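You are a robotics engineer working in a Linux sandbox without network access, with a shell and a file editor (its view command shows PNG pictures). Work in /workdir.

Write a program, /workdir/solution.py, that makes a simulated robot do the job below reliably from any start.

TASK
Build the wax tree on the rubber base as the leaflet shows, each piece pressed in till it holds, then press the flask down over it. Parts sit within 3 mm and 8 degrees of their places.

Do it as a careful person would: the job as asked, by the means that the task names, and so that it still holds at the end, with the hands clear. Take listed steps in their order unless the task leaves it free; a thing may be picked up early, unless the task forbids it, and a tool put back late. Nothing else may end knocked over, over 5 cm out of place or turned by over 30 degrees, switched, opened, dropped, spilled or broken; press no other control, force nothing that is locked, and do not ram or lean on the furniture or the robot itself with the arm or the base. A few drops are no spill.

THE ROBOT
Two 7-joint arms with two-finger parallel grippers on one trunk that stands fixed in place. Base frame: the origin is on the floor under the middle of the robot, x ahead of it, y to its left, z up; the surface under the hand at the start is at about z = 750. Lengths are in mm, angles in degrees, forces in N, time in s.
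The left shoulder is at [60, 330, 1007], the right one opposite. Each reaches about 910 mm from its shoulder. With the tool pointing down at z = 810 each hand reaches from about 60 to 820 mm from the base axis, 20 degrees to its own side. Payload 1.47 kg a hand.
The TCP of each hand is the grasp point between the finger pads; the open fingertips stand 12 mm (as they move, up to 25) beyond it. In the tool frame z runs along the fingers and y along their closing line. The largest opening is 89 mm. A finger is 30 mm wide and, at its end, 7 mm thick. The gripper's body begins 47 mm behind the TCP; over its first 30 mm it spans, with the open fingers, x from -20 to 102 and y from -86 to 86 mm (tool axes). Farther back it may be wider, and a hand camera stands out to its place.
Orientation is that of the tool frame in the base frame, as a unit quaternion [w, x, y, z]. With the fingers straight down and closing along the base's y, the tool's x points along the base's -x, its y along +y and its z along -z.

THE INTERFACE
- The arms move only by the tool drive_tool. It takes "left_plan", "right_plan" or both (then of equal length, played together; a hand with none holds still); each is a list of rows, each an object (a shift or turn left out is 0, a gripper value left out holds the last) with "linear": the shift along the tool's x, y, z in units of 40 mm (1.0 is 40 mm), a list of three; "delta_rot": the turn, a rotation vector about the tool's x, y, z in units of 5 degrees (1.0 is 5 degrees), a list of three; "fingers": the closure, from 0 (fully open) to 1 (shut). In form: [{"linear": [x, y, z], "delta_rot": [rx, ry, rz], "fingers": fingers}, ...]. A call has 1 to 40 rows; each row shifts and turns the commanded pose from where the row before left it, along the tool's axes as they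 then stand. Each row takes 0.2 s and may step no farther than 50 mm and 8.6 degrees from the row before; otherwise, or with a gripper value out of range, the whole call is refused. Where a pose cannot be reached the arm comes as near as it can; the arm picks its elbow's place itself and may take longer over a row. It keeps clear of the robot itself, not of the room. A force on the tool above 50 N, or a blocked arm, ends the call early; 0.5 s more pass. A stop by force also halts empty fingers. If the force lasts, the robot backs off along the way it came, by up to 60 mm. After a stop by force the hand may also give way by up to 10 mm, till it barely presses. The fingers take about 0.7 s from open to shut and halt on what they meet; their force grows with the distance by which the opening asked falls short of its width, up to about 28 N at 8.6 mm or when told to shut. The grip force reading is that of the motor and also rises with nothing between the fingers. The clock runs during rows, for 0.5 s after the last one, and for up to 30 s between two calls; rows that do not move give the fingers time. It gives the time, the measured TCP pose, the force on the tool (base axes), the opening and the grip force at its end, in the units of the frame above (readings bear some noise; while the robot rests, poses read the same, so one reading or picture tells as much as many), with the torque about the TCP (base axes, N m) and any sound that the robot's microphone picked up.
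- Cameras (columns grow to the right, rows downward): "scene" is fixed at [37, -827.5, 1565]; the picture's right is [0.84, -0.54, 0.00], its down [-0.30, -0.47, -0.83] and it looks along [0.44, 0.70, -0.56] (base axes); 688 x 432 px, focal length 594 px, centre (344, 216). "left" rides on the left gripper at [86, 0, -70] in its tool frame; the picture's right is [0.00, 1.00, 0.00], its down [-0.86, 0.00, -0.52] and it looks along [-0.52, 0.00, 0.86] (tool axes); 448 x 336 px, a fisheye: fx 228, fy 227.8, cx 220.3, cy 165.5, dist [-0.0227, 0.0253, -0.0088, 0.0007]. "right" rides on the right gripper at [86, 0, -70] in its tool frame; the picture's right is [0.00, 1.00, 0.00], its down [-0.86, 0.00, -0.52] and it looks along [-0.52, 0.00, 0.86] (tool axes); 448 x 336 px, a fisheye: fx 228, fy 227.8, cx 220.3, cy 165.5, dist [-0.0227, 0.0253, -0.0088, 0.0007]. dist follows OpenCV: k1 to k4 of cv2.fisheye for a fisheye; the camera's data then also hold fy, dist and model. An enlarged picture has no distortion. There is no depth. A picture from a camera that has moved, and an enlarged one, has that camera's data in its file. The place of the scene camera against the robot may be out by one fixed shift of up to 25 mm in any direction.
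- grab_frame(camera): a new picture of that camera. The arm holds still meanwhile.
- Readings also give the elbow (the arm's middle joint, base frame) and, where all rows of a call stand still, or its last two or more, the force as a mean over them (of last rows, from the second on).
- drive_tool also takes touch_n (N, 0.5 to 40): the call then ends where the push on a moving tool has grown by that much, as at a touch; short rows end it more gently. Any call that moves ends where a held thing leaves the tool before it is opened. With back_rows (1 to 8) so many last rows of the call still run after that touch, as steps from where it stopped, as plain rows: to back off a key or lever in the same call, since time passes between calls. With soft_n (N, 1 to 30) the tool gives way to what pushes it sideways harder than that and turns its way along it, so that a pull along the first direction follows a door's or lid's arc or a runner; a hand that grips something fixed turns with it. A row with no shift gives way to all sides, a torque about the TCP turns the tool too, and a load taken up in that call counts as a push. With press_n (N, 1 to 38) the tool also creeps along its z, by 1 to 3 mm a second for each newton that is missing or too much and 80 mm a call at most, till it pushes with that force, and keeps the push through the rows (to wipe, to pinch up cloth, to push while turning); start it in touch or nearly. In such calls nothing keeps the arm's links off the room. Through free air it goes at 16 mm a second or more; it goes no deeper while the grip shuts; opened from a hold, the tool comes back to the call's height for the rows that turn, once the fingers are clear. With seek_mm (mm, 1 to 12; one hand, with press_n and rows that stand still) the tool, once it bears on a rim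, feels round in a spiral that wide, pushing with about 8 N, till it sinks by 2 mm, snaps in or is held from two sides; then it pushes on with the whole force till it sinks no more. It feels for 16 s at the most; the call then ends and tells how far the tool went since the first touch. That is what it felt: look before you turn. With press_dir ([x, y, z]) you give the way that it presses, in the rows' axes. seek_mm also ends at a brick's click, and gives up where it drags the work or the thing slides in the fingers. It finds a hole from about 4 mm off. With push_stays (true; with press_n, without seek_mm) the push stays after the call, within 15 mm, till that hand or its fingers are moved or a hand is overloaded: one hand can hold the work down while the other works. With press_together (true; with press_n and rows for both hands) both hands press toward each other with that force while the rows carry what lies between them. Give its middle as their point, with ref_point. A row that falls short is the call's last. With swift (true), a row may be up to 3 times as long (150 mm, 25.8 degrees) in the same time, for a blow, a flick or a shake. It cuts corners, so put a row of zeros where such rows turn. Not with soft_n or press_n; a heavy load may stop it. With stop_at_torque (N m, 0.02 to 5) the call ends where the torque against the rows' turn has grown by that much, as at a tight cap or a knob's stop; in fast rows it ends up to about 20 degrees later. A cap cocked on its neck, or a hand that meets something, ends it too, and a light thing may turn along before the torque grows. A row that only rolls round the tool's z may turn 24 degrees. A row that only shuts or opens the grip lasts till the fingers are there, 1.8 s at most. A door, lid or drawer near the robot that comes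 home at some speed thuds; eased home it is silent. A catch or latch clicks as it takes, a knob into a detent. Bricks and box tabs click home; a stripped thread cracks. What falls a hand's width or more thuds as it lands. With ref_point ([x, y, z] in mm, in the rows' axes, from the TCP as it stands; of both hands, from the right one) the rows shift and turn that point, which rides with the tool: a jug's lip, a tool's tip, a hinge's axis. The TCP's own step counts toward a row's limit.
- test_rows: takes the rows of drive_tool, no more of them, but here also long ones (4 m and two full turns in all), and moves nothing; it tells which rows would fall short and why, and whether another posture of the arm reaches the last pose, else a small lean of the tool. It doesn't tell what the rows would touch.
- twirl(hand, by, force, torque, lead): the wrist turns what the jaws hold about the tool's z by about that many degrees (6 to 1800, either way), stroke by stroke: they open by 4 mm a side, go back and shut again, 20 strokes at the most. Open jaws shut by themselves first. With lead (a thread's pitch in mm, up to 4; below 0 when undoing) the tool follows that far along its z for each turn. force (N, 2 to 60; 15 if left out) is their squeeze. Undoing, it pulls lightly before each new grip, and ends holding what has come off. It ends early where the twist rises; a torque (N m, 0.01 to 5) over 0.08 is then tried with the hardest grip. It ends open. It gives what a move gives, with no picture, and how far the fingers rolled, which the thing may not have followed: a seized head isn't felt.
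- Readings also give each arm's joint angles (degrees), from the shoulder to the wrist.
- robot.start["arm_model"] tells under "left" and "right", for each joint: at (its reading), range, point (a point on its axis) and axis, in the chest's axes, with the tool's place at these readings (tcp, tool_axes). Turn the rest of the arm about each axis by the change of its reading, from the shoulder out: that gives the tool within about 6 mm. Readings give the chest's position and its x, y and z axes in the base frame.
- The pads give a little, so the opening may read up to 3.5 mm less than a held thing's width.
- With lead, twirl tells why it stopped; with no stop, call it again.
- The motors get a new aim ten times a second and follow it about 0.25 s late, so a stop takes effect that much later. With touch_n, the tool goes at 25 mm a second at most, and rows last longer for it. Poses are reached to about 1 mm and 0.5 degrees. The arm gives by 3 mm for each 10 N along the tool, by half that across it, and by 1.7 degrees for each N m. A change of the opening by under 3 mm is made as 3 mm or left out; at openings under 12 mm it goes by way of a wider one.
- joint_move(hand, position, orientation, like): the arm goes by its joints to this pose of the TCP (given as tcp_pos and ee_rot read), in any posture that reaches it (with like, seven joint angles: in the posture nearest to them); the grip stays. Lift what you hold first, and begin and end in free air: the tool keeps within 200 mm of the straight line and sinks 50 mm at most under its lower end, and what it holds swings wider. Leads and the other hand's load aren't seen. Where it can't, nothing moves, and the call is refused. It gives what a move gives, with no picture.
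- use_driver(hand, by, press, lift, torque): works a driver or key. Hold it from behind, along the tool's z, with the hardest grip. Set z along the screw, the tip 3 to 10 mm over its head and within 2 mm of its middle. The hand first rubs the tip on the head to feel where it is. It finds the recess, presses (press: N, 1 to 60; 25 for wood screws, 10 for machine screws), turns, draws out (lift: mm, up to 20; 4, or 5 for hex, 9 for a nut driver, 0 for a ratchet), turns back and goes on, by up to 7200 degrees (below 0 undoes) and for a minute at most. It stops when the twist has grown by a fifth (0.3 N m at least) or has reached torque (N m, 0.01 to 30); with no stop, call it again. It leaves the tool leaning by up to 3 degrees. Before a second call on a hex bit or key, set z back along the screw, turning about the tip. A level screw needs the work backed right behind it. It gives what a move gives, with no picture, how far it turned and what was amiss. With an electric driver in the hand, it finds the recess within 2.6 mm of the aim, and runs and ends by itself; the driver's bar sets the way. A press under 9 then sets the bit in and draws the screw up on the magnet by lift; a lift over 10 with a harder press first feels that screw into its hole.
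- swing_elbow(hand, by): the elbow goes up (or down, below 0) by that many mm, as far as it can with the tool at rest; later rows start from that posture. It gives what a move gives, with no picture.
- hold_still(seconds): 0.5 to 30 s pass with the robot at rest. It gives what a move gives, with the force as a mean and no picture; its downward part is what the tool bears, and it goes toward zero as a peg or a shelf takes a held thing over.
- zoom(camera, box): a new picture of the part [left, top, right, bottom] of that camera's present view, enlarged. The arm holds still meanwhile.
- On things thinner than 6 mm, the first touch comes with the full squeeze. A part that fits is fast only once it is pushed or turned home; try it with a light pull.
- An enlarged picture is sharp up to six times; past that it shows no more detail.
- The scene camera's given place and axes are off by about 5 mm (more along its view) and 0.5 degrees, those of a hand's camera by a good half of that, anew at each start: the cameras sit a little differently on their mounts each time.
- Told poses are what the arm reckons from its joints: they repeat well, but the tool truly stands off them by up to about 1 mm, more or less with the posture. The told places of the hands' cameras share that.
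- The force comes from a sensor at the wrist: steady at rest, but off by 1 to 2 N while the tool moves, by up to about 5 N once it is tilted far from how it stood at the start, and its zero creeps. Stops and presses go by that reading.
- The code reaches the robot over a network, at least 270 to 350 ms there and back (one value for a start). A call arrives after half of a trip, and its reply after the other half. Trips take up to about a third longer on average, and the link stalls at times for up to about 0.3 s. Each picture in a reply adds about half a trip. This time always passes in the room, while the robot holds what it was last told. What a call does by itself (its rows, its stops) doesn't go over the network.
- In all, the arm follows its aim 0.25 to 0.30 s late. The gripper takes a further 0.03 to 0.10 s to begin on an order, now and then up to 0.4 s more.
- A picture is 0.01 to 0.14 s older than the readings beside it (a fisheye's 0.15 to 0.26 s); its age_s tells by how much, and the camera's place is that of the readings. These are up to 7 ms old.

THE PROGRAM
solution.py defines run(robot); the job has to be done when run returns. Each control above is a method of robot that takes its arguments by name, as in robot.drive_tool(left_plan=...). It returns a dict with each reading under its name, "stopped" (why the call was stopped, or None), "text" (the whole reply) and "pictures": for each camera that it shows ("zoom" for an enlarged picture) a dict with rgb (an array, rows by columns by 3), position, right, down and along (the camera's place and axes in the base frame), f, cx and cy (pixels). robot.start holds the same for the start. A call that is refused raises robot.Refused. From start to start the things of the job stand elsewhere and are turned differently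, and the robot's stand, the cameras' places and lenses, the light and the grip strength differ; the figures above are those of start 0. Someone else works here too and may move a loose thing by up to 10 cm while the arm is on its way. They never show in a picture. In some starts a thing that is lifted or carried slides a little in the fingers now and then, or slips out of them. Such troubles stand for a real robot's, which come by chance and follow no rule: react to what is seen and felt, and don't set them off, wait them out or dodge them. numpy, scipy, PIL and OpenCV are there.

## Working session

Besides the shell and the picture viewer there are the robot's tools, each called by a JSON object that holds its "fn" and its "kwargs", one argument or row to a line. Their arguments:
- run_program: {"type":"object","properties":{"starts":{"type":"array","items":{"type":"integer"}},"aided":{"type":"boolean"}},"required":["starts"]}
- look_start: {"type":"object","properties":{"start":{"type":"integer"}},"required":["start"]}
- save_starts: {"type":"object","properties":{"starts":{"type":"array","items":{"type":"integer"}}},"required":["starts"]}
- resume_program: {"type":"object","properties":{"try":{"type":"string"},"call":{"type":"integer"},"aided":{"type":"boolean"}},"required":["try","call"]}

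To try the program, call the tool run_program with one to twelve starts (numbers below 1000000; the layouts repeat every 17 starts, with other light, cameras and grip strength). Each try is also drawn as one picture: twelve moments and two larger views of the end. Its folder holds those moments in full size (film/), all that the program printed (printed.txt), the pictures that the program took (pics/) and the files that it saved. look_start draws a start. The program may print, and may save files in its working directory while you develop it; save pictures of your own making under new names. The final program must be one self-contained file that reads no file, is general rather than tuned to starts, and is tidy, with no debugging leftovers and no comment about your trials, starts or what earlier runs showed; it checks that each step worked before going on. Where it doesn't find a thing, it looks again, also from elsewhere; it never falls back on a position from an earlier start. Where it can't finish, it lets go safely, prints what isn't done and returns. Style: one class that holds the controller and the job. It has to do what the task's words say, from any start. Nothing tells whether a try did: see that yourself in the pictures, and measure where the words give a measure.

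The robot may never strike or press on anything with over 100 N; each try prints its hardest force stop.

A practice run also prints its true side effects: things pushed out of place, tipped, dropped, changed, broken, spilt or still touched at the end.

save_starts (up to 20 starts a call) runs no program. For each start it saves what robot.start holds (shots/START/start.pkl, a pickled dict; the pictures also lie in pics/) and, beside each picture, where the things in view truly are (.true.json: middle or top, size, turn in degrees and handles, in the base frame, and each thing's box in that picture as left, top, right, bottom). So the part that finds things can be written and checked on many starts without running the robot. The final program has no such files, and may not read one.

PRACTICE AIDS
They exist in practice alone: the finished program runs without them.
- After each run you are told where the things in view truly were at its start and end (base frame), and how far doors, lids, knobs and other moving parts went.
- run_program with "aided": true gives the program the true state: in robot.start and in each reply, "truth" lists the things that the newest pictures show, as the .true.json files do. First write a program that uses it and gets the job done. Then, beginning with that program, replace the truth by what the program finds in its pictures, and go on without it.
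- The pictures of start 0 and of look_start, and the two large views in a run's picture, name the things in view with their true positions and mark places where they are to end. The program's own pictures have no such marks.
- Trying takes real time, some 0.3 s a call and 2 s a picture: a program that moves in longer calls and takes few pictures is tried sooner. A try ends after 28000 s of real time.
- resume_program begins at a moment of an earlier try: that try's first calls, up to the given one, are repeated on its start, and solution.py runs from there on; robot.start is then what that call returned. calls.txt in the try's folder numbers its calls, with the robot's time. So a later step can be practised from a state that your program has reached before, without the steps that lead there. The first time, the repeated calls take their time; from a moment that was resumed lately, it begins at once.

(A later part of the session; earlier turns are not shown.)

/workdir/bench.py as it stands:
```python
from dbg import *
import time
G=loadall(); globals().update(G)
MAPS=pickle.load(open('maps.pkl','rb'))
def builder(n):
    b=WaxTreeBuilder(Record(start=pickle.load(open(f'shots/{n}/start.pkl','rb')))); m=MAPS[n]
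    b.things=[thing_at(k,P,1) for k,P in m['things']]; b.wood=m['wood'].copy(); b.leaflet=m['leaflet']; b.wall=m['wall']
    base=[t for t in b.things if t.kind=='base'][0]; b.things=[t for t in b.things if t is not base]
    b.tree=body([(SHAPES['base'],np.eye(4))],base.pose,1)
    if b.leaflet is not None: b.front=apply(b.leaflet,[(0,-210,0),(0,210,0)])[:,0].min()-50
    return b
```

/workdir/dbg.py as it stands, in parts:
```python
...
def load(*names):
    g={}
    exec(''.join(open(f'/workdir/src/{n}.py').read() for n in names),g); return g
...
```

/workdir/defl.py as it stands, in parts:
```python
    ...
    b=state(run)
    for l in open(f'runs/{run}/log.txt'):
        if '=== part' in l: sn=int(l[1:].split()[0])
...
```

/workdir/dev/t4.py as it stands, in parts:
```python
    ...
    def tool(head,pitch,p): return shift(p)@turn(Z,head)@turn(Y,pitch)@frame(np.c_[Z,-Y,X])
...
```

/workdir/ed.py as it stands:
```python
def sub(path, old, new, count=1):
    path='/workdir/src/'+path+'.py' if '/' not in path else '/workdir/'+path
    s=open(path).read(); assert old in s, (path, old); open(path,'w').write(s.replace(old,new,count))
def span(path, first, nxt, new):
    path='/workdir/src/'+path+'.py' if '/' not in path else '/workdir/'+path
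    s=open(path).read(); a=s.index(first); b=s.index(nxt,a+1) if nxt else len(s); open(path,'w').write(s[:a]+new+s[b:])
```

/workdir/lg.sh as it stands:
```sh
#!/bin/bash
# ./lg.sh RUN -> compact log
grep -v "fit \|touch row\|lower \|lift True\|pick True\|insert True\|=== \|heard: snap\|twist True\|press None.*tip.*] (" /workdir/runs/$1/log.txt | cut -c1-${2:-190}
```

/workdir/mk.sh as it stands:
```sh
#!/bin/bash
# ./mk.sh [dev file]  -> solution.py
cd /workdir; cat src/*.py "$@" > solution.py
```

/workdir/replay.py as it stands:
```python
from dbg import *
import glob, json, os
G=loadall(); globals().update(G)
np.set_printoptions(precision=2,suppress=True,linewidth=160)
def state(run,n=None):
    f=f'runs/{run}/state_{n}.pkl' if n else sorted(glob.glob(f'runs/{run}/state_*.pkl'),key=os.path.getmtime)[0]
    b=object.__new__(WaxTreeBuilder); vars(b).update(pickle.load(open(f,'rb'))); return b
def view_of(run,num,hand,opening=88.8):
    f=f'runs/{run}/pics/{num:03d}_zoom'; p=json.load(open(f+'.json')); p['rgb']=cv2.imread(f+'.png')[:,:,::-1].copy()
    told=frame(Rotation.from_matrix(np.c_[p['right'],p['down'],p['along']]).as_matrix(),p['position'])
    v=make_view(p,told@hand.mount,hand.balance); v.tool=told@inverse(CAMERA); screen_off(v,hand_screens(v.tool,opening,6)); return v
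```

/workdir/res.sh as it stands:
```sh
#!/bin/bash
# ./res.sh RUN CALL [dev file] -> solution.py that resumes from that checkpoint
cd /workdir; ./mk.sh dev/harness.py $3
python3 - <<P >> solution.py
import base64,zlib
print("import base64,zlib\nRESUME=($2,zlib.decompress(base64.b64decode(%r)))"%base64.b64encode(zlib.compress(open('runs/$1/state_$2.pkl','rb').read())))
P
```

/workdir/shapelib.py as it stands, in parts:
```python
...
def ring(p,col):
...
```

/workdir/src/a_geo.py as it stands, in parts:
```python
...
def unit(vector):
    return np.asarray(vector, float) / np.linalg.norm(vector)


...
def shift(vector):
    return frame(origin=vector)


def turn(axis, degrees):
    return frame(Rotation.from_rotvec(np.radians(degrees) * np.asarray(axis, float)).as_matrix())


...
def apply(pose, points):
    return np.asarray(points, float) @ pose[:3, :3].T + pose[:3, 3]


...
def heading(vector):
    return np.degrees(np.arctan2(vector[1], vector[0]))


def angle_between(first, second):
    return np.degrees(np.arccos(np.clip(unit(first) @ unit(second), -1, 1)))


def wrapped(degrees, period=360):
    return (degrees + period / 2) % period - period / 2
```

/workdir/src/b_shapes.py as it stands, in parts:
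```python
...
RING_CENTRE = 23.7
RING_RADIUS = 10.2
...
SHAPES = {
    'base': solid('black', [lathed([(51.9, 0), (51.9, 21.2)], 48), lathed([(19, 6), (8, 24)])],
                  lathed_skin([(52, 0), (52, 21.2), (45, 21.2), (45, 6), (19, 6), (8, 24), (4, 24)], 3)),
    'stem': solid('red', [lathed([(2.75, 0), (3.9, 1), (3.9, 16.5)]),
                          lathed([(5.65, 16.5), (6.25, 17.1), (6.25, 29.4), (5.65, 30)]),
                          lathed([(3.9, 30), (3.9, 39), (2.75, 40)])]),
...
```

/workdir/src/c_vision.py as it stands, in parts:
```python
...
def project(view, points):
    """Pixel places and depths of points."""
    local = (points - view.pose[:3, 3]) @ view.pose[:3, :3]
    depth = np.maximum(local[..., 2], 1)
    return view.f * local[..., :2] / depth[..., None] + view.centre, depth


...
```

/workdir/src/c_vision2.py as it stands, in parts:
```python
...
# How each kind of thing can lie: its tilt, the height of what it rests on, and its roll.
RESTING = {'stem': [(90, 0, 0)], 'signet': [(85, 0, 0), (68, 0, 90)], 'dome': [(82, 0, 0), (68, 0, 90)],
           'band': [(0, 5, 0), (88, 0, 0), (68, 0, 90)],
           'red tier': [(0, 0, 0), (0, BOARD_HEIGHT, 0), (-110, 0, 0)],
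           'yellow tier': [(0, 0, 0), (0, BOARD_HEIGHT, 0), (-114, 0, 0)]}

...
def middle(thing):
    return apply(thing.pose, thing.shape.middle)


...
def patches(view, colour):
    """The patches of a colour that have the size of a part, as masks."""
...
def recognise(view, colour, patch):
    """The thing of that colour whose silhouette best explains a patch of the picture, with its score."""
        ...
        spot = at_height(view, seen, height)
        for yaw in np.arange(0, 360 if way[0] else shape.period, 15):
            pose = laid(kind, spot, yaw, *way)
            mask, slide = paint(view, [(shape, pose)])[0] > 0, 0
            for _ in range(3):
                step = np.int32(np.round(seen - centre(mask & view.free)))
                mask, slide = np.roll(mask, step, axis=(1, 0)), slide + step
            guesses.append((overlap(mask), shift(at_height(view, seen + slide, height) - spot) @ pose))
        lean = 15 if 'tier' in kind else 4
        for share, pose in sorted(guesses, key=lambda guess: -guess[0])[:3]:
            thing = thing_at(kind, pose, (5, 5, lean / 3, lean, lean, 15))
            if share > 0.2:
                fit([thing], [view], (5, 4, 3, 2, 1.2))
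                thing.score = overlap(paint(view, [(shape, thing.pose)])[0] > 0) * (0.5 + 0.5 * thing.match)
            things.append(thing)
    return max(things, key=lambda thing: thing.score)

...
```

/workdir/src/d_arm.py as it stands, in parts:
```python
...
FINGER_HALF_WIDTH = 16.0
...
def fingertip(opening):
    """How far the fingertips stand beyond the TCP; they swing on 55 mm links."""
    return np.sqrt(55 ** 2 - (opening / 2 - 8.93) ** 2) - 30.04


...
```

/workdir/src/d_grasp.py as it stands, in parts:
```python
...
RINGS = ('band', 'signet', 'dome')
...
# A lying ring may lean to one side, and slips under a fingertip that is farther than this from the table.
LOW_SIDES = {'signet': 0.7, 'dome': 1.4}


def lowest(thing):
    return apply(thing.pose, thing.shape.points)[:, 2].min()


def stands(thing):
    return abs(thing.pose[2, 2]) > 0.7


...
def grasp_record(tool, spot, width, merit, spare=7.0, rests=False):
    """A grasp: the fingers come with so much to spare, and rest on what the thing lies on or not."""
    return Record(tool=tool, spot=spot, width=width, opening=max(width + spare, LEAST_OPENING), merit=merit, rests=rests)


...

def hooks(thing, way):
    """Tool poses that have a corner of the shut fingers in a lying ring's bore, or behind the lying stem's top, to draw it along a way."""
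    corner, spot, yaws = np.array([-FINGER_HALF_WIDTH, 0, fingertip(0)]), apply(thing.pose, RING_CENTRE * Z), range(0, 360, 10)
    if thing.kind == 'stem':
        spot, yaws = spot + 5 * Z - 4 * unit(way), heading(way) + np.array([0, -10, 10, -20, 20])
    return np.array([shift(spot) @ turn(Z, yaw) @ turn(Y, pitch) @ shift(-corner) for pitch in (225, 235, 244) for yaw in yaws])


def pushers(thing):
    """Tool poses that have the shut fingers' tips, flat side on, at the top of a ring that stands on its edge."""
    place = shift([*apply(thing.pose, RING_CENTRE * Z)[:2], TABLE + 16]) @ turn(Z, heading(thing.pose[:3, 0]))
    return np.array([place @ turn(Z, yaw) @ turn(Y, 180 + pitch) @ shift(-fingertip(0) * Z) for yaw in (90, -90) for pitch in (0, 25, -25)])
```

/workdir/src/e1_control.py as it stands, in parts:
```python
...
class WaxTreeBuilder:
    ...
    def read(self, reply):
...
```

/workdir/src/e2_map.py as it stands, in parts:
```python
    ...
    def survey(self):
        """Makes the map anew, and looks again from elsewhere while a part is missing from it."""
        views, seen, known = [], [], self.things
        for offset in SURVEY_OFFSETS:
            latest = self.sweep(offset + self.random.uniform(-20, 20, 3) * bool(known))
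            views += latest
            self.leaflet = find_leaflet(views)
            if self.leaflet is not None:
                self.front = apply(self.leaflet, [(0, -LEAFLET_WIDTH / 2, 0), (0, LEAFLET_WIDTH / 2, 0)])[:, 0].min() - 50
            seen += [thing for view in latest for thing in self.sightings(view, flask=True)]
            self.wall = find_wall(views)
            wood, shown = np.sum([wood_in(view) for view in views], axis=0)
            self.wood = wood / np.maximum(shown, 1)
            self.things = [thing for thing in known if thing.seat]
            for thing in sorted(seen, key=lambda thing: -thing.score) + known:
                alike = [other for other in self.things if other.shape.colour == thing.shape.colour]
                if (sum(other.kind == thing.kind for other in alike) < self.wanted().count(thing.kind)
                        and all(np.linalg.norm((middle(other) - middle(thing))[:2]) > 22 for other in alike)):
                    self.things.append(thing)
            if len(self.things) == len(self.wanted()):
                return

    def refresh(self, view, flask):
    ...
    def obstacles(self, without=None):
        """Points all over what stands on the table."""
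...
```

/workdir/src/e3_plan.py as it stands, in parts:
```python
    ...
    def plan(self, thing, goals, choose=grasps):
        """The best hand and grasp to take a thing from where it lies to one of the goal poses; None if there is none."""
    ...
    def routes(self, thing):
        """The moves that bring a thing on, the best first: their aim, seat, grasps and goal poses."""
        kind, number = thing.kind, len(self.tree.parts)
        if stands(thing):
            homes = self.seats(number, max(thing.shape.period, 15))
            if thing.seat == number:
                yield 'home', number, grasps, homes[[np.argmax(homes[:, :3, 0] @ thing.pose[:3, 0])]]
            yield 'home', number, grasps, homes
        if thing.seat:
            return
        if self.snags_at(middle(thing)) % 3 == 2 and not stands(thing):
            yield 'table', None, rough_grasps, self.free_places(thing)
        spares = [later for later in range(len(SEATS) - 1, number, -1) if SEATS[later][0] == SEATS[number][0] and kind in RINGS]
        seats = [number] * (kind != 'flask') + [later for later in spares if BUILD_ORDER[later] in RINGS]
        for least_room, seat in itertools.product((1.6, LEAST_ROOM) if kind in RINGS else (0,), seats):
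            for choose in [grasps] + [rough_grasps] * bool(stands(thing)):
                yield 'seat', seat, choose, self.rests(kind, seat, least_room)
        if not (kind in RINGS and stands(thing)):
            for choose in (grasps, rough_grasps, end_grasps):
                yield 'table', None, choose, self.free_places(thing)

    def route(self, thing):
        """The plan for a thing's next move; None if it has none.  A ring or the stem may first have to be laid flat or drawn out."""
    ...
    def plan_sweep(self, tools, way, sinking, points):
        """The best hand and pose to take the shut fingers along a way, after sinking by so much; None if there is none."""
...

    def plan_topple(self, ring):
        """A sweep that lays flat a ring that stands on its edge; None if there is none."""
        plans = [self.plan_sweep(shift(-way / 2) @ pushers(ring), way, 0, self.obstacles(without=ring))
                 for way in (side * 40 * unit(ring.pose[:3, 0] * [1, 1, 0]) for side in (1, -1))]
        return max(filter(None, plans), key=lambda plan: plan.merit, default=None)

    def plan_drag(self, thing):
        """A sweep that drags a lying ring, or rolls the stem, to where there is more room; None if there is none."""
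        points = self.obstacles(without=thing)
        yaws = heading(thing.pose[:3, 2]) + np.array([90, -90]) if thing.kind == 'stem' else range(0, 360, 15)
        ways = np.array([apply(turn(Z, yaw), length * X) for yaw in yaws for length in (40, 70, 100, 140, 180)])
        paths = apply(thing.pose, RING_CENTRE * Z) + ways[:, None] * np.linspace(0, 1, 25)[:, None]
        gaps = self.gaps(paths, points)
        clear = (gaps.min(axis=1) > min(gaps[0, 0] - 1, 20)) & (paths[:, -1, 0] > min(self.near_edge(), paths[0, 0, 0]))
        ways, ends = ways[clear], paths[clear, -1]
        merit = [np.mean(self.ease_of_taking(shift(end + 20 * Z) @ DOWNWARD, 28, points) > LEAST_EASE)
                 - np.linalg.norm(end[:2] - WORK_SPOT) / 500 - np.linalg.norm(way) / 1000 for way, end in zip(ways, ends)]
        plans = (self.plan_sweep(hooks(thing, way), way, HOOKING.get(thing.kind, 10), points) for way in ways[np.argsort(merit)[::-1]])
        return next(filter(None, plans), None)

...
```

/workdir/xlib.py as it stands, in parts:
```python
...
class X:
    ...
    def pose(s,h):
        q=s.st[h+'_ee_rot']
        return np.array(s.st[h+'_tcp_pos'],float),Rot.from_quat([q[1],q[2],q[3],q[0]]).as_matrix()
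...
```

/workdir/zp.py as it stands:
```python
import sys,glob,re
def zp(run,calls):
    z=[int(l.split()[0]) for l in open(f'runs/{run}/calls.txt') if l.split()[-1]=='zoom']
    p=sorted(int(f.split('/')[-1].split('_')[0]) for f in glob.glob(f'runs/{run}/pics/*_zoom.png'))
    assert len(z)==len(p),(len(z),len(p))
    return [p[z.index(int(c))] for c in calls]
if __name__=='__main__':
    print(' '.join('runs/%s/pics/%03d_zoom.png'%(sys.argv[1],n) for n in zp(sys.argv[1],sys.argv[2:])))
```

View /workdir/v/m.jpg

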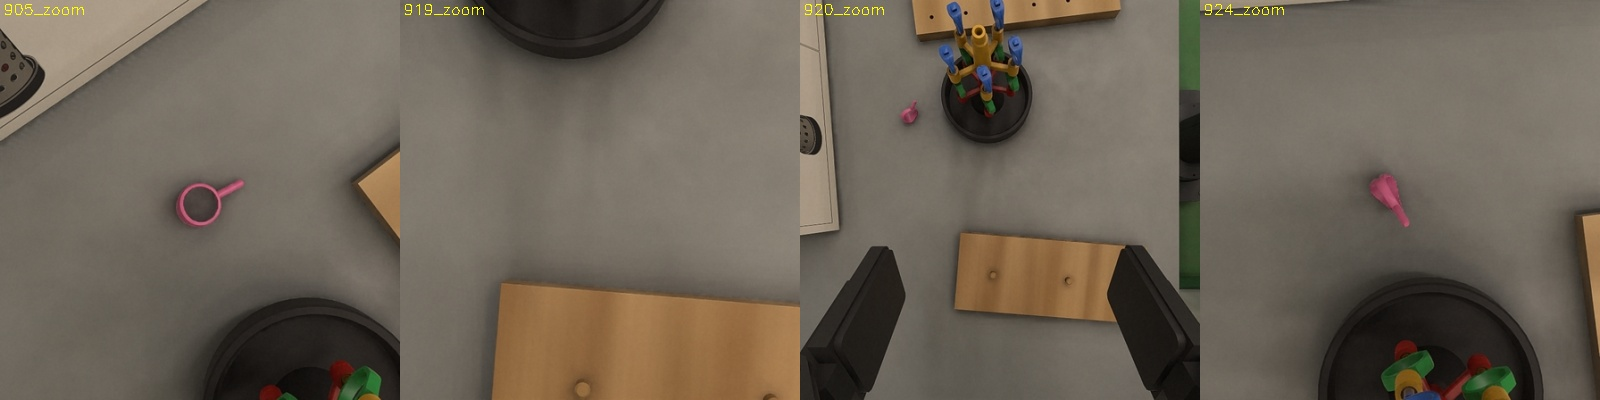

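```bash
cd /workdir && cat > /tmp/e.py <<'E'
from ed import *
span('e3_plan','    def plan_topple(self, ring):','    def plan_drag(self, thing):','''    def plan_topple(self, ring):
        """A sweep that lays flat a ring that stands on its edge; None if there is none."""
        way, points = 40 * unit(ring.pose[:3, 0] * [1, 1, 0]), self.obstacles(without=ring)
        for tools in (pushers(ring), shift(3 * Z) @ hooks(ring, way)):
            plans = [self.plan_sweep(shift(-side * way / 2) @ tools, side * way, 0, points) for side in (1, -1)]
            if any(plans):
                return max(filter(None, plans), key=lambda plan: plan.merit)
        return None

''')
E
PYTHONPATH=.:$PYTHONPATH python3 /tmp/e.py; cat > /tmp/t.py <<'E'
from replay import *
import time
for n in (859,895,932,975,1018):
    b=state('046_start44',n)
    t=[x for x in b.things if x.kind=='dome'][0]
    t0=time.time(); p=b.route(t)
    print(n,middle(t),t.pose[:3,0],p and (p.aim,p.hand.name,getattr(p,'way',None),p.tool[:3,2],p.merit),time.time()-t0)
E
PYTHONPATH=.:$PYTHONPATH python3 /tmp/t.py
```

```text
859 [811.98  97.9  757.97] [-0.96  0.27 -0.  ] ('drag', 'left', array([-38.48,  10.94,  -0.  ]), array([ 0.45, -0.78, -0.44]), np.float64(5.402847325344764)) 5.957564830780029
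895 [808.01 101.49 758.33] [-0.53  0.85  0.01] ('drag', 'left', array([-21.01,  34.04,   0.  ]), array([ 0.45, -0.78, -0.44]), np.float64(9.038988963071485)) 5.549354314804077
932 [808.17 100.86 758.44] [-0.53  0.85  0.02] ('drag', 'left', array([-21.12,  33.97,   0.  ]), array([ 0.45, -0.78, -0.44]), np.float64(8.758192440894756)) 6.323911190032959
975 [810.5   98.08 757.99] [-0.88  0.48  0.01] ('drag', 'left', array([-35.12,  19.15,   0.  ]), array([ 0.45, -0.78, -0.44]), np.float64(7.718261220542868)) 5.6344873905181885
1018 [809.35  98.94 758.  ] [-0.77  0.64 -0.03] ('drag', 'left', array([ 30.86, -25.46,   0.  ]), array([ 0.45, -0.78, -0.44]), np.float64(9.690663656373845)) 5.374640703201294
```

```bash
cd /workdir && cat > /tmp/t.py <<'E'
from replay import *
from zp import zp
run='046_start44'
calls=[863,895,932,936,975,980,1018,1054]
ims=[]
for c,n in zip(calls,zp(run,calls)):
    b=state(run,859)
    v=view_of(run,n,b.hands[0])
    px=project(v,np.array([809,102,765.]))[0]
    sc=project(v,np.array([809,102,765.]))[1]/v.f
    h=int(28/sc); x,y=np.int32(px)
    im=v.rgb[max(y-h,0):y+h,max(x-h,0):x+h,::-1]
    if im.size==0: continue
    im=cv2.resize(im,(380,380),interpolation=cv2.INTER_CUBIC)
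    cv2.putText(im,'%d eye %s'%(c,np.int32(v.pose[:3,3]-[809,102,765])),(5,20),0,.55,(0,255,255),1)
    cv2.putText(im,'right %s'%(v.pose[:3,0].round(1)),(5,40),0,.55,(0,255,255),1)
    ims.append(im)
while len(ims)%4: ims.append(ims[0]*0)
cv2.imwrite('v/m.jpg',np.vstack([np.hstack(ims[i:i+4]) for i in range(0,len(ims),4)]))
E
PYTHONPATH=.:$PYTHONPATH python3 /tmp/t.py
```

```text
(no output)
```

View /workdir/v/m.jpg

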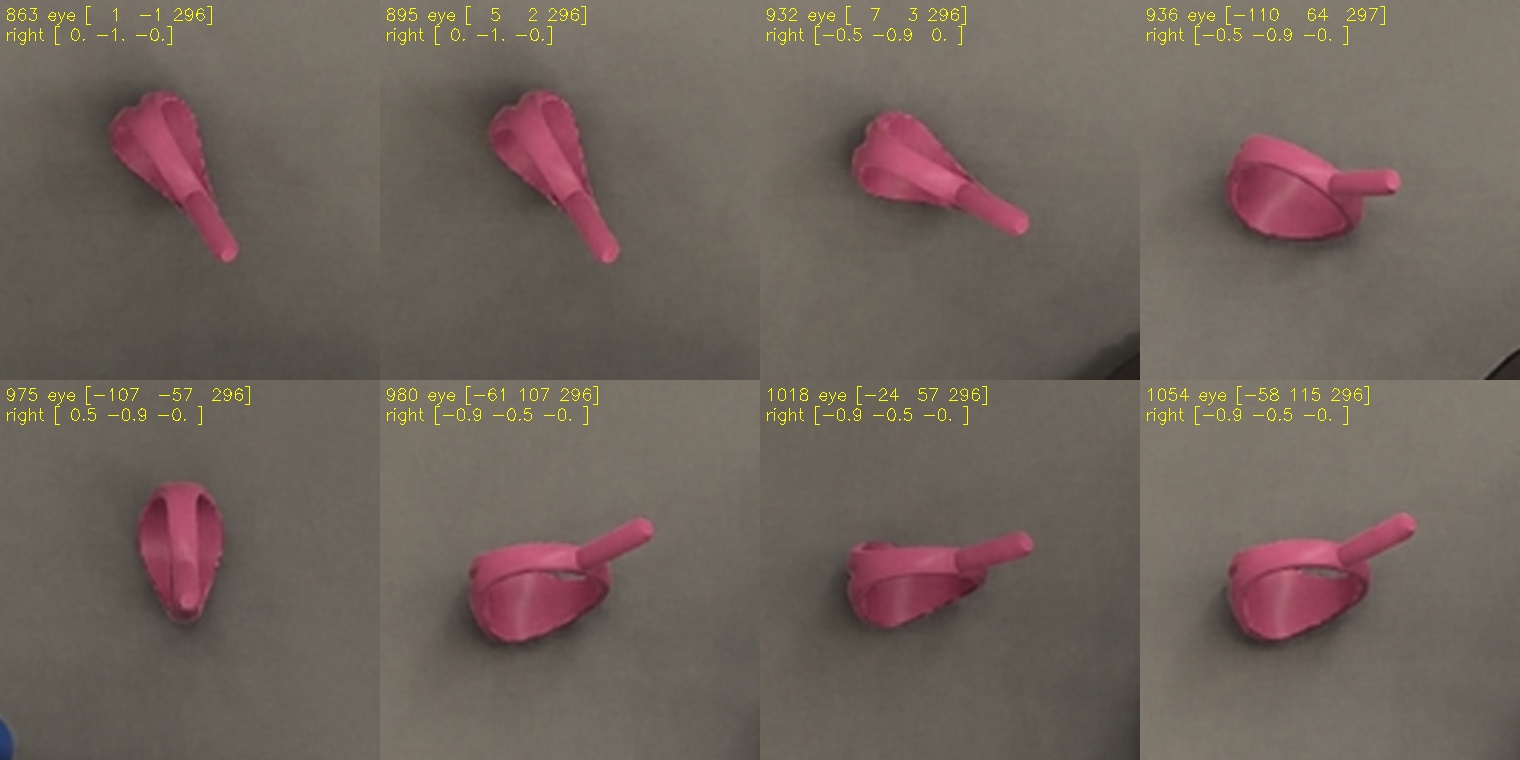

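```bash
cd /workdir && cat t_rec.py | head -60; cat dbg.py | head -40
```

```text
from t_leaf import *
import sys
from multiprocessing import Pool
cv2.setNumThreads(1)
leaf=pickle.load(open('leaf.pkl','rb'))
def one(n):
    W=[v for v in views_of(n) if v.l['name']=='survey']; T=truths(n); out=[]
    for k,v in enumerate(W):
        screen_off(v,[(leaf[n]@turn(Y,20),np.array([-8,-215,-5]),np.array([5,215,310]))])
        for c in ('black','red','yellow','green','blue','pink'):
            for p in patches(v,c):
                th=recognise(v,c,p); m=middle(th)
                cand=[t for t in T if th.kind.split()[0] in t['name']]
                t=min(cand,key=lambda t:np.linalg.norm(m-t['centre']))
                out.append(dict(n=n,k=k,hand=v.l['hand'],kind=th.kind,score=th.score,match=th.match,pose=th.pose,mid=m,err=m-t['centre'],t=t,view=v.pose,area=p.sum()))
        f=find_flask(v)
        if f:
            t=[t for t in T if 'flask' in t['name']][0]
            out.append(dict(n=n,k=k,hand=v.l['hand'],kind='flask',score=f.score,match=0,pose=f.pose,mid=middle(f),err=middle(f)-t['centre'],t=t,view=v.pose,area=0))
    return out
if __name__=='__main__':
    t=time.time()
    with Pool(2) as P: R=sum(P.map(one,range(17)),[])
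    pickle.dump(R,open('rec.pkl','wb')); print(time.time()-t)
import pickle, numpy as np, cv2
np.set_printoptions(precision=2,suppress=True,linewidth=170)
def load(*names):
    g={}
    exec(''.join(open(f'/workdir/src/{n}.py').read() for n in names),g); return g
def overlay(G,view,placed,k=1):
    im=cv2.resize(view.rgb[:,:,::-1].copy(),None,fx=k,fy=k,interpolation=cv2.INTER_CUBIC)
    for o in G['outlines'](view,placed):
        if len(o[0]):
            for u,v in G['project'](view,o[0])[0]: cv2.circle(im,(int((u+.5)*k),int((v+.5)*k)),0 if k<2 else 1,(255,255,0),-1)
    return im
def grid(ims,cols,out,w=None):
    if w: ims=[cv2.resize(i,(w,w*i.shape[0]//i.shape[1]),interpolation=cv2.INTER_AREA) for i in ims]
    ims=list(ims)
    while len(ims)%cols: ims.append(ims[0]*0)
    cv2.imwrite(out,np.vstack([np.hstack(ims[i:i+cols]) for i in range(0,len(ims),cols)]))
def survey(n):
    return pickle.load(open(f'/workdir/runs/{9 if n<9 else 10:03d}_start{n}/log.pkl','rb'))
def toview(G,l,bal=(1,1,1)):
    v=G['make_view'](l['pic'],l['pose'],bal); v.tool=l['tool']; return v
import glob,json
def loadall():
    g={}
    exec(''.join(open(f).read() for f in sorted(glob.glob('/workdir/src/*.py'))),g); return g
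def truths(n):
    T=[]
    for l in survey(n):
        for t in l['truth']:
            if not any(t['name']==u['name'] and t['centre']==u['centre'] for u in T): T.append(t)
    return T
```

```bash
cd /workdir && cat > /tmp/e.py <<'E'
from ed import *
sub('c_vision2',"""RESTING = {'stem': [(90, 0, 0)], 'signet': [(85, 0, 0), (68, 0, 90)], 'dome': [(82, 0, 0), (68, 0, 90)],
           'band': [(0, 5, 0), (88, 0, 0), (68, 0, 90)],""","""RESTING = {'stem': [(90, 0, 0)],
           'signet': [(85, 0, 0), (68, 0, 90), (140, 0, 90)],
           'dome': [(82, 0, 0), (68, 0, 90), (140, 0, 90)],
           'band': [(0, 5, 0), (88, 0, 0), (68, 0, 90)],""")
sub('c_vision2',"lean = 15 if 'tier' in kind else 4","lean = 15 if 'tier' in kind or way[0] > 120 else 4")
sub('c_vision2',"""            things.append(thing)
    return max(things""","""            things.append(thing)
        if max(thing.score for thing in things) > 0.85:
            break
    return max(things""")
E
PYTHONPATH=.:$PYTHONPATH python3 /tmp/e.py; cat > /tmp/t.py <<'E'
from replay import *
from zp import zp
import re,time
from multiprocessing import Pool
cv2.setNumThreads(1)
def one(run):
    out=[]
    L=open(f'runs/{run}/log.txt').read().split('\n')
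    b=state(run,sorted(int(re.findall(r'state_(\d+)',f)[0]) for f in glob.glob(f'runs/{run}/state_*.pkl'))[1])
    z=[int(l.split()[0]) for l in open(f'runs/{run}/calls.txt') if l.split()[-1]=='zoom']
    for l in L:
        m=re.match(r'\[(\d+) \d+\] locate  (signet|dome) \[(.*?)\] tilt (\d+) s(\S+)',l)
        if m and int(m[4])>30 and int(m[1]) in z:
            n=zp(run,[m[1]])[0]; p=json.load(open(f'runs/{run}/pics/{n:03d}_zoom.json'))
            spot=np.array(m[3].split(),float)
            v=view_of(run,n,b.hands[0 if spot[1]>-80 else 1]); c=SHAPES[m[2]].colour
            ts=[recognise(v,c,p) for p in patches(v,c)]
            if not ts: continue
            t=min(ts,key=lambda t:np.linalg.norm(middle(t)-spot))
            tilt=angle_between(t.pose[:3,2],Z)
            if abs(tilt-int(m[4]))>8 or t.score<.6: out.append('%s %s %s was t%s s%s now %s t%.0f s%.2f n%s'%(run,m[1],m[2],m[4],m[5],middle(t),tilt,t.score,t.pose[:3,0]))
            else: out.append('')
    return out
with Pool(2) as P: R=sum(P.map(one,['046_start%d'%k for k in (40,42,44,45,46,47,48,49,50)]),[])
print(len(R)); print('\n'.join(r for r in R if r))
E
time PYTHONPATH=.:$PYTHONPATH python3 /tmp/t.py
```

```text
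84
046_start44 859 dome was t68 s0.65 now [810.06 102.21 766.49] t143 s0.89 n[-0.41  0.91  0.02]
046_start44 863 dome was t66 s0.67 now [809.81 102.78 767.51] t142 s0.94 n[-0.53  0.85 -0.  ]
046_start44 895 dome was t67 s0.70 now [809.85 102.8  767.63] t142 s0.95 n[-0.55  0.84 -0.01]
046_start44 932 dome was t66 s0.72 now [809.99 102.14 767.81] t142 s0.94 n[-0.54  0.84 -0.01]
046_start44 936 dome was t68 s0.54 now [810.89 102.36 764.28] t140 s0.97 n[-0.54  0.84  0.01]
046_start44 975 dome was t68 s0.57 now [810.05 103.65 765.62] t144 s0.94 n[-0.57  0.82  0.04]
046_start44 980 dome was t67 s0.62 now [809.87 101.96 766.04] t141 s0.94 n[-0.52  0.85  0.01]
046_start44 1018 dome was t68 s0.63 now [810.15 101.8  765.96] t141 s0.94 n[-0.51  0.86  0.01]
046_start44 1022 dome was t67 s0.70 now [809.67 103.12 765.79] t141 s0.94 n[-0.5   0.87  0.03]
046_start44 1054 dome was t67 s0.62 now [809.9  102.02 766.36] t141 s0.94 n[-0.52  0.85  0.  ]
046_start44 1058 dome was t68 s0.58 now [809.91 101.49 765.63] t141 s0.94 n[-0.54  0.84  0.  ]
046_start44 1093 dome was t68 s0.63 now [809.37 101.6  766.28] t142 s0.94 n[-0.51  0.86  0.01]
046_start44 1098 dome was t68 s0.53 now [809.84 103.36 766.94] t142 s0.94 n[-0.55  0.84 -0.01]
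real	0m7.420s
user	0m12.924s
sys	0m0.152s
```

```bash
cd /workdir && cat > /tmp/e.py <<'E'
from ed import *
sub('c_vision2',"""        if max(thing.score for thing in things) > 0.85:
            break
""","")
E
PYTHONPATH=.:$PYTHONPATH python3 /tmp/e.py; ./res.sh 046_start44 853
```

```text
(no output)
```

{"fn": "resume_program", "kwargs": {
  "try": "046_start44",
  "call": 853,
  "aided": true
}}

```text
start 44: the program ran to its end; ended at 2644 s after 344 calls; force stops 0; side effects: none; picture: runs/047_start44/film.png
truly, at the start (base frame, mm): rubber sprue base middle [717.0, 85.0, 762.0], turned -90.0 degrees; wax stem middle [679.0, 208.0, 756.0], turned 143.0 degrees; red wax tier middle [537.0, 385.0, 784.0], turned -81.0 degrees; wax band middle [584.0, -31.0, 772.0], turned -83.0 degrees; wax band middle [630.0, -74.0, 772.0], turned -83.0 degrees; wax band middle [664.0, -22.0, 772.0], turned -83.0 degrees; wax band middle [709.0, -65.0, 772.0], turned -83.0 degrees; wax band middle [743.0, -12.0, 772.0], turned -83.0 degrees; yellow wax tier middle [746.0, 351.0, 782.0], turned -121.0 degrees; wax signet middle [767.0, 198.0, 753.0], turned 47.0 degrees; wax signet middle [742.0, -129.0, 753.0], turned 97.0 degrees; wax signet middle [805.0, -293.0, 753.0], turned 98.0 degrees; wax signet middle [596.0, 188.0, 753.0], turned -139.0 degrees; wax signet middle [510.0, -161.0, 753.0], turned 73.0 degrees; wax dome middle [831.0, 75.0, 754.0], turned 177.0 degrees; perforated flask middle [637.0, -248.0, 794.0], turned -125.0 degrees
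truly, at the end (base frame, mm): rubber sprue base middle [725.0, 95.0, 762.0], turned -88.0 degrees; wax stem middle [725.0, 95.0, 778.0], turned 112.0 degrees; red wax tier middle [728.0, 96.0, 816.0], turned -67.0 degrees; wax band middle [750.0, 106.0, 811.0], turned 116.0 degrees; wax band middle [743.0, 75.0, 811.0], turned -68.0 degrees; wax band middle [723.0, 122.0, 811.0], turned 118.0 degrees; wax band middle [699.0, 101.0, 811.0], turned -68.0 degrees; yellow wax tier middle [727.0, 93.0, 857.0], turned -139.0 degrees; wax signet middle [743.0, 75.0, 859.0], turned 114.0 degrees; wax signet middle [699.0, 101.0, 859.0], turned 112.0 degrees; wax signet middle [712.0, 72.0, 859.0], turned 111.0 degrees; wax signet middle [750.0, 106.0, 859.0], turned -66.0 degrees; wax signet middle [723.0, 122.0, 859.0], turned -66.0 degrees; wax dome middle [725.0, 95.0, 890.0], turned -68.0 degrees; perforated flask middle [725.0, 95.0, 833.0], turned 11.0 degrees; tier board middle [647.0, 298.0, 760.0], turned -95.0 degrees
The tree is built and the flask is pressed down over it.
```

```bash
cd /workdir && ./lg.sh 047_start44 150 | head -60
```

```text
[859 1744] locate  dome [810.3 101.3 765.9] tilt 141 s0.89 m1.00 (6s)
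[859 1744] route  dome drag left [-20.4  34.4   0. ] (4s)
[867 1773]  drag True l [795.  133.4 819.3] o0.0 F[ 0.3 -0.4 -0.1] (12s)
[867 1773] move True l [795.  133.4 819.3] o0.0 F[ 0.3 -0.4 -0.1] (12s)
[872 1781] locate  dome [794.4 116.5 754.5] tilt 80 s0.93 m1.00 (5s)
[872 1781] route  dome drag left [-70.7  70.7   0. ] (9s)
[880 1816]  drag True l [727.9 193.3 816.5] o0.0 F[ 0.3 -0.3 -0.1] (13s)
[880 1816] move True l [727.9 193.3 816.5] o0.0 F[ 0.3 -0.3 -0.1] (13s)
[886 1823] locate  dome [795.  117.  754.1] tilt 82 s0.71 m0.96 (5s)
[886 1823] route  dome drag left [-70.7  70.7   0. ] (9s)
[894 1858]  drag True l [728.5 194.9 818.6] o0.0 F[ 0.  -0.4 -0.4] (13s)
[894 1858] move True l [728.5 194.9 818.6] o0.0 F[ 0.  -0.4 -0.4] (13s)
[900 1865] locate  dome [795.3 117.6 754.1] tilt 82 s0.69 m0.93 (5s)
[900 1865] route  dome drag left [-70.7  70.7   0. ] (9s)
[908 1900]  drag True l [729.1 192.8 818.1] o0.0 F[ 0.2 -0.5 -0.4] (13s)
[908 1900] move True l [729.1 192.8 818.1] o0.0 F[ 0.2 -0.5 -0.4] (13s)
[914 1907] locate  dome [795.6 117.3 754.1] tilt 82 s0.73 m0.97 (5s)
[914 1907] route  dome drag left [-70.7  70.7   0. ] (8s)
[922 1942]  drag True l [729.3 194.6 819.8] o0.0 F[ 0.  -0.4 -0.7] (14s)
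[922 1942] move True l [729.3 194.6 819.8] o0.0 F[ 0.  -0.4 -0.7] (14s)
[928 1949] locate  dome [795.6 117.6 754.1] tilt 82 s0.71 m0.97 (5s)
[928 1949] route  dome drag left [-70.7  70.7   0. ] (7s)
[936 1982]  drag True l [729.3 195.2 817. ] o0.0 F[ 0.2 -0.6 -0.3] (14s)
[936 1982] move True l [729.3 195.2 817. ] o0.0 F[ 0.2 -0.6 -0.3] (14s)
[942 1989] locate  dome [795.7 117.2 754.1] tilt 82 s0.76 m0.97 (5s)
[942 1989] route  dome drag left [-70.7  70.7   0. ] (7s)
[950 2024]  drag True l [728.8 195.2 812.9] o0.0 F[ 0.7 -0.3 -0.2] (14s)
[950 2024] move True l [728.8 195.2 812.9] o0.0 F[ 0.7 -0.3 -0.2] (14s)
[956 2031] locate  dome [794.5 120.7 754.1] tilt 82 s0.79 m0.97 (5s)
[956 2031] route  dome drag left [-70.7  70.7   0. ] (8s)
[964 2064]  drag True l [728.3 196.7 818.5] o0.0 F[ 0.4 -0.3 -0.4] (13s)
[964 2064] move True l [728.3 196.7 818.5] o0.0 F[ 0.4 -0.3 -0.4] (13s)
[970 2072] locate  dome [795.1 120.8 754.1] tilt 82 s0.72 m0.91 (5s)
[970 2072] route  dome drag left [-155.9   90.     0. ] (8s)
[978 2109]  drag True l [645.3 217.  818.7] o0.0 F[ 0.4 -0.5 -0.5] (16s)
[978 2109] move True l [645.3 217.  818.7] o0.0 F[ 0.4 -0.5 -0.5] (16s)
[984 2116] locate  dome [795.1 120.5 754.1] tilt 82 s0.80 m1.00 (5s)
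[984 2116] route  dome drag left [-155.9   90.     0. ] (8s)
[992 2155]  drag True l [644.3 215.7 818.8] o0.0 F[ 0.4  0.2 -0.4] (13s)
[992 2155] move True l [644.3 215.7 818.8] o0.0 F[ 0.4  0.2 -0.4] (13s)
[998 2162] locate  dome [796.2 120.2 754.1] tilt 82 s0.80 m0.95 (4s)
[998 2162] route  dome drag left [-155.9   90.     0. ] (8s)
[1006 2201]  drag True l [645.5 215.7 811.3] o0.0 F[ 0.4 -0.2 -0.1] (12s)
[1006 2201] move True l [645.5 215.7 811.3] o0.0 F[ 0.4 -0.2 -0.1] (12s)
[1012 2208] locate  dome [796.4 120.3 754.1] tilt 82 s0.78 m0.99 (4s)
[1012 2208] route  dome drag left [-155.9   90.     0. ] (7s)
[1020 2246]  drag True l [645.2 217.1 812.6] o0.0 F[ 0.4 -0.1 -0.4] (13s)
[1020 2246] move True l [645.2 217.1 812.6] o0.0 F[ 0.4 -0.1 -0.4] (13s)
[1026 2253] locate  dome [794.5 121.1 754. ] tilt 82 s0.77 m0.97 (4s)
[1026 2253] route  dome drag left [-155.9   90.     0. ] (7s)
[1034 2293]  drag True l [643.4 218.  809.7] o0.0 F[ 0.3  0.  -0.7] (15s)
[1034 2293] move True l [643.4 218.  809.7] o0.0 F[ 0.3  0.  -0.7] (15s)
[1039 2300] locate  dome [640.9 211.2 754.7] tilt 80 s0.94 m1.00 (3s)
[1039 2300] route  dome seat 14 grasps left room 3.3 6.0 ease 21 z[ 0.9  0.4 -0.2] take[11 38  0 95  0 45 -8] put[   5   47   41   99 -121   85  130] 
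[1058 2342]   watch None parked eye [-395.3 -645.6  212.7] (0s)
[1066 2355]   sits True l [703.2  76.3 902.1] o20.1 F[ 0.5 -0.2  0. ] tip[  0.5   0.4 124.9] (0s)
[1069 2359] move True l [677.2  62.5 906.9] o24.7 F[ 0.8  0.  -0.3] (38s)
[1069 2359]  still_seated True  (0s)
[1069 2359] locate  dome [720.8  85.6 890.9] tilt 0 s0.00 m0.99 (0s)
[1069 2359] route  dome home 14 grasps left room 2.5 6.0 ease 25 z[ 0.1 -0.2 -1. ] take[ 16  41   0  68  12  60 -52] put[ 16  41   0  68  12  60 -53] 
```

```bash
cd /workdir && cat > /tmp/t.py <<'E'
import glob,re,numpy as np
for f in sorted(glob.glob('runs/0[34]*/log.txt')):
    L=[l for l in open(f) if re.search(r'\] (locate|route) ',l)]
    out=[]
    for i,l in enumerate(L):
        m=re.search(r'route  (\w+) drag \w+ \[(.*?)\]',l)
        if m:
            a=re.search(r'\[([\d. -]+)\] tilt (\d+)',L[i-1]); b=i+1<len(L) and re.search(r'\[([\d. -]+)\] tilt (\d+)',L[i+1])
            w=np.array(m[2].split(),float)
            out.append('%s t%s %.0f/%.0f'%(m[1],a[2],np.linalg.norm(np.array(b[1].split(),float)-np.array(a[1].split(),float)) if b else -1,np.linalg.norm(w)))
    if out: print(f.split('/')[1],'; '.join(out))
E
python3 /tmp/t.py; cat t_plan.py; tail -20 plan_out2.txt | cut -c1-250
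```

```text
042_start30 signet t83 2/100; signet t85 1/100; signet t85 100/100
042_start31 band t68 212/40; signet t84 96/70; signet t84 148/140
042_start33 band t68 11/40; band t68 11/40; band t86 38/40; band t88 181/40
042_start34 dome t80 26/70
042_start35 signet t83 100/100; signet t84 241/140; signet t84 6/100; signet t86 95/100
044_start33 signet t84 68/70
044_start38 signet t83 38/40
046_start40 signet t84 39/40; signet t68 12/40
046_start42 signet t83 41/40
046_start43 stem t90 26/100; stem t89 27/40
046_start44 signet t84 179/180; dome t80 30/180
046_start47 signet t68 13/40
046_start49 signet t67 12/40; signet t67 11/40; signet t67 12/40
047_start44 dome t141 25/40; dome t80 1/100; dome t82 1/100; dome t82 0/100; dome t82 0/100; dome t82 0/100; dome t82 4/100; dome t82 1/100; dome t82 0/180; dome t82 1/180; dome t82 0/180; dome t82 2/180; dome t82 178/180
from bench import *
from multiprocessing import Pool
import sys
def one(n):
    b=builder(n); t0=time.time(); hd=b.best_heading(); b.tree.pose=b.tree.pose@turn(Z,hd); out=['S%d h%d'%(n,hd)]
    for kind in BUILD_ORDER[1:-1]:
        t=min([t for t in b.things if t.kind==kind],key=lambda t:np.linalg.norm(middle(t)[:2]-WORK_SPOT)); s=kind[:2]+':'
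        for k in range(4):
            p=b.route(t)
            if p is None: s+='STUCK%s'%np.int32(middle(t)[:2]); break
            if p.aim=='drag': s+='D%s%s'%(p.hand.name[0].upper(),np.int32(p.way[:2])); t.pose=shift(p.way)@t.pose; continue
            top=p.aim=='seat' and p.goal[2,3]>865 and kind!='dome'
            s+=('T' if top else p.aim[0])+p.hand.name[0].upper()+{'grasps':'','rough_grasps':'~','end_grasps':'!'}[p.choose.__name__]
            if min(p.room,p.there)<1.5 or p.comfort<8: s+='(%.1f,%.1f,e%.0f)'%(p.room,p.there,p.comfort)
            if p.aim=='home': break
            t.pose=p.goal; t.seat=p.seat
            if t.seat: t.pose=shift((1.2-(8 if kind=='stem' else 2.2))*Z)@t.pose
        out.append(s); b.things=[u for u in b.things if u is not t]
        b.tree.parts.append((SHAPES[kind],b.seat(len(b.tree.parts))))
    return ' '.join(out)+' %.0fs'%(time.time()-t0)
if __name__=='__main__':
    with Pool(2) as P:
        for r in P.imap(one,[int(a) for a in sys.argv[1:]] or range(17)): print(r)
S0 h0 st:sLhL re:hL ba:hL(3.5,0.9,e25) ba:hL ba:hL ba:hL ba:hL ye:hL si:sLhL si:sL(3.3,5.3,e2)hL si:sLhL si:tL~sL(3.5,5.3,e5)hL si:sLhL do:DL[-49 -49]sLhL 58s
S1 h0 st:sLhL re:hL ba:hL(3.5,0.9,e25) ba:hL ba:hL ba:hL ba:hL ye:hL si:tL~(0.6,5.2,e25)sL(3.5,1.4,e19)hL si:sLhL si:sLhL si:sLhL si:DL[-98  98]sLhL do:sLhL 67s
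S2 h30 st:sLhL re:hL ba:hL(3.5,0.9,e25) ba:hL ba:hL ba:hL ba:hL ye:hL(4.9,6.0,e6) si:sLhL si:sLhL si:sL(3.5,1.3,e19)hL si:sLhL si:sLhL(1.4,3.1,e25) do:sLhL 40s
S3 h0 st:sLhL re:hL ba:hL(3.5,0.9,e25) ba:hL ba:hL ba:hL ba:hL ye:hL si:TLhL si:sL(3.5,6.0,e3)hL si:sLhL si:tL~sLhL si:sRhL do:tL~sLhL 50s
S4 h0 st:sLhL re:hL ba:hL(3.5,0.9,e25) ba:hL ba:hL ba:hL ba:hL ye:hL si:sLhL si:sLhL si:sLhL si:DL[-86  49]sLhL si:sRhL do:sLhL 60s
S5 h0 st:sLhL re:hL ba:hL(3.5,0.9,e25) ba:hL ba:hL ba:hL ba:hL ye:hL si:TLhL si:sLhL si:sRhL si:sLhL si:sRhL do:sLhL 47s
S6 h0 st:sLhL re:hL ba:hL(3.5,0.9,e25) ba:hL ba:hL ba:hL ba:hL ye:hL si:sL(3.5,1.4,e17)hL si:sLhL si:sLhL si:DL[-34 -20]sLhL si:sRhL do:sLhL 52s
S7 h0 st:tL~sL(3.5,1.0,e23)hL re:hL ba:hL(3.5,0.9,e25) ba:hL ba:hL ba:hL ba:hL ye:hL si:DL[  70 -121]TRhL si:sL(1.4,4.0,e2)hL si:sLhL si:tL~sL(3.2,4.0,e7)hL si:sLhL do:sLhL 57s
S8 h0 st:sLhL re:hL ba:hL(3.5,0.9,e25) ba:hL ba:hL ba:hL ba:hL ye:hL si:TLhL si:sLhL si:DR[-38 -10]sRhL(1.0,5.6,e21) si:sR(3.5,2.4,e5)hL si:sR(1.9,0.6,e7)hL do:sLhL 59s
S9 h0 st:tL~sLhL re:hL ba:hL(3.5,0.9,e25) ba:hL ba:hL ba:hL ba:hL ye:hL si:sL(3.5,1.4,e19)hL si:sLhL si:sLhL si:tL~sRhL si:DL[-28 -28]sRhL do:DR[173  46]sRhL 65s
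S10 h20 st:tL~sLhL re:hL ba:hL(3.5,0.9,e25) ba:hL ba:hL ba:hL ba:sL~hL ye:hL si:sL(3.5,1.4,e19)hL si:sL(0.5,5.3,e23)hL(0.8,3.3,e3) si:TL(3.5,5.8,e8)hL si:sRhL si:DR[-89 155]sR(3.5,5.3,e6)hL(1.4,3.1,e25) do:DL[-127  127]sLhL 53s
S11 h0 st:tL(3.5,6.0,e4)sL(3.5,1.0,e15)hL re:hL ba:hL(3.5,0.9,e25) ba:hL ba:hL ba:hL ba:hL ye:hL si:TLhL si:sLhL si:sRhL(1.0,5.6,e25) si:sLhL si:sLhL do:sL(1.5,1.7,e13)hL 38s
S12 h0 st:sLhL re:hL ba:hL(3.5,0.9,e25) ba:hL ba:hL ba:hL ba:hL ye:hL si:sRhL si:TLhL si:sLhL si:sLhL si:sLhL do:sLhL 52s
S13 h0 st:tL~sLhL re:hL ba:hL(3.5,0.9,e25) ba:hL ba:hL ba:hL ba:hL ye:hL si:TLhL si:tL~sLhL si:sRhL(1.0,5.6,e25) si:sL(2.0,4.0,e6)hL si:sRhL do:sLhL 69s
S14 h0 st:sL(3.5,1.0,e22)hL re:hL ba:hL(3.5,0.9,e25) ba:hL ba:hL ba:hL ba:hL ye:hL si:sL(3.5,0.9,e4)hL si:sLhL si:DL[49 49]sLhL si:sLhL si:sR(3.5,0.7,e17)hL do:sLhL 52s
S15 h0 st:tL!sLhL re:hL ba:hL(3.5,0.9,e25) ba:hL ba:hL ba:hL ba:hL ye:hL si:sLhL si:sLhL si:sLhL(1.0,5.6,e25) si:tL~sLhL si:sLhL do:tL~(3.1,6.0,e4)sLhL 78s
S16 h0 st:sLhL re:hL ba:hL(3.5,0.9,e25) ba:hL ba:hL ba:hL ba:hL ye:hL si:sRhL si:sLhL si:sLhL si:sLhL si:sLhL do:sLhL 51s
```

```bash
cd /workdir && cat > /tmp/e.py <<'E'
from ed import *
sub('d_grasp','''def hooks(thing, way):
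    """Tool poses that have a corner of the shut fingers in a lying ring's bore, or behind the lying stem's top, to draw it along a way."""
    corner, spot, yaws = np.array([-FINGER_HALF_WIDTH, 0, fingertip(0)]), apply(thing.pose, RING_CENTRE * Z), range(0, 360, 10)
    if thing.kind == 'stem':
        spot, yaws = spot + 5 * Z - 4 * unit(way), heading(way) + np.array([0, -10, 10, -20, 20])
    return np.array([shift(spot) @ turn(Z, yaw) @ turn(Y, pitch) @ shift(-corner) for pitch in (225, 235, 244) for yaw in yaws])
''','''def on_corner(opening, lean):
    """The tool pose that leans back by so much, camera up and pointing along -x, with its fingers' lower corners at the origin."""
    return turn(Y, 180 + lean) @ shift((FINGER_HALF_WIDTH, 0, -fingertip(opening)))


def corner_grasps(thing):
    """Grasps of a lying ring between the fingers' corners, which reach far out and into tight places."""
    if stands(thing) or thing.kind not in RINGS:
        return []
    spot, width = apply(thing.pose, RING_CENTRE * Z), 2 * RING_RADIUS
    return [grasp_record(shift([*spot[:2], lowest(thing) + 1]) @ turn(Z, yaw) @ shift((36 - lean) / 6 * X) @ on_corner(width, lean),
                         spot, width, -0.05 * lean - abs(wrapped(yaw - heading(thing.pose[:3, 2]), 180)) / 20, rests=True)
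            for lean in LEANS for yaw in heading(thing.pose[:3, 2]) + np.arange(0, 360, 10)]


def hooks(thing, way):
    """Tool poses that have a corner of the shut fingers in a lying ring's bore, or behind the lying stem's top, to draw it along a way."""
    spot, yaws = apply(thing.pose, RING_CENTRE * Z), range(0, 360, 10)
    if thing.kind == 'stem':
        spot, yaws = spot + 5 * Z - 4 * unit(way), heading(way) + np.array([0, -10, 10, -20, 20])
    return np.array([shift(spot) @ turn(Z, yaw) @ on_corner(0, lean) for lean in LEANS for yaw in yaws])
''')
sub('d_grasp',"LOW_SIDES = {'signet': 0.7, 'dome': 1.4}\n","LOW_SIDES = {'signet': 0.7, 'dome': 1.4}\n# How far the hand leans back when it works with its fingers' corners.\nLEANS = (45, 55, 64)\n")
sub('e3_plan',"for choose in (grasps, rough_grasps, end_grasps):","for choose in (grasps, rough_grasps, end_grasps, corner_grasps):")
E
PYTHONPATH=.:$PYTHONPATH python3 /tmp/e.py; sed -i "s/'end_grasps':'!'/'end_grasps':'!','corner_grasps':'^'/" t_plan.py; time python3 t_plan.py 0 1 4 6 7 8 9 10 14 | sed 's/st:.*ye:/ye:/'
```

```text
S0 h0 ye:hL si:sLhL si:sL(3.3,5.3,e2)hL si:sLhL si:tL~sL(3.5,5.3,e5)hL si:sLhL do:DL[-49 -49]sLhL 60s
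S1 h0 ye:hL si:tL~(0.6,5.2,e25)sL(3.5,1.4,e19)hL si:sLhL si:sLhL si:sLhL si:tL^sLhL do:sLhL 65s
S4 h0 ye:hL si:sLhL si:sLhL si:sLhL si:tL^sLhL si:sRhL do:sLhL 57s
S6 h0 ye:hL si:sL(3.5,1.4,e17)hL si:sLhL si:sLhL si:tL^sLhL si:sRhL do:sLhL 52s
S7 h0 ye:hL si:tL^sL(3.5,1.4,e20)hL si:sL(1.4,4.0,e2)hL si:sLhL si:tL~sL(3.2,4.0,e7)hL si:sLhL do:sLhL 57s
S8 h0 ye:hL si:TLhL si:sLhL si:tL^sLhL si:sR(3.5,2.4,e5)hL si:sR(1.9,0.6,e7)hL do:sLhL 57s
S9 h0 ye:hL si:sL(3.5,1.4,e19)hL si:sLhL si:sLhL si:tL~sRhL si:tL^sLhL do:tL^(2.9,6.0,e6)sLhL 69s
S10 h20 ye:hL si:sL(3.5,1.4,e19)hL si:sL(0.5,5.3,e23)hL(0.8,3.3,e3) si:TL(3.5,5.8,e8)hL si:sRhL si:tR^sLhL(1.4,3.1,e25) do:DL[-127  127]sLhL 54s
S14 h0 ye:hL si:sL(3.5,0.9,e4)hL si:sLhL si:tL^sLhL si:sLhL si:sR(3.5,0.7,e17)hL do:sLhL 53s
real	4m42.165s
user	8m38.807s
sys	0m0.873s
```

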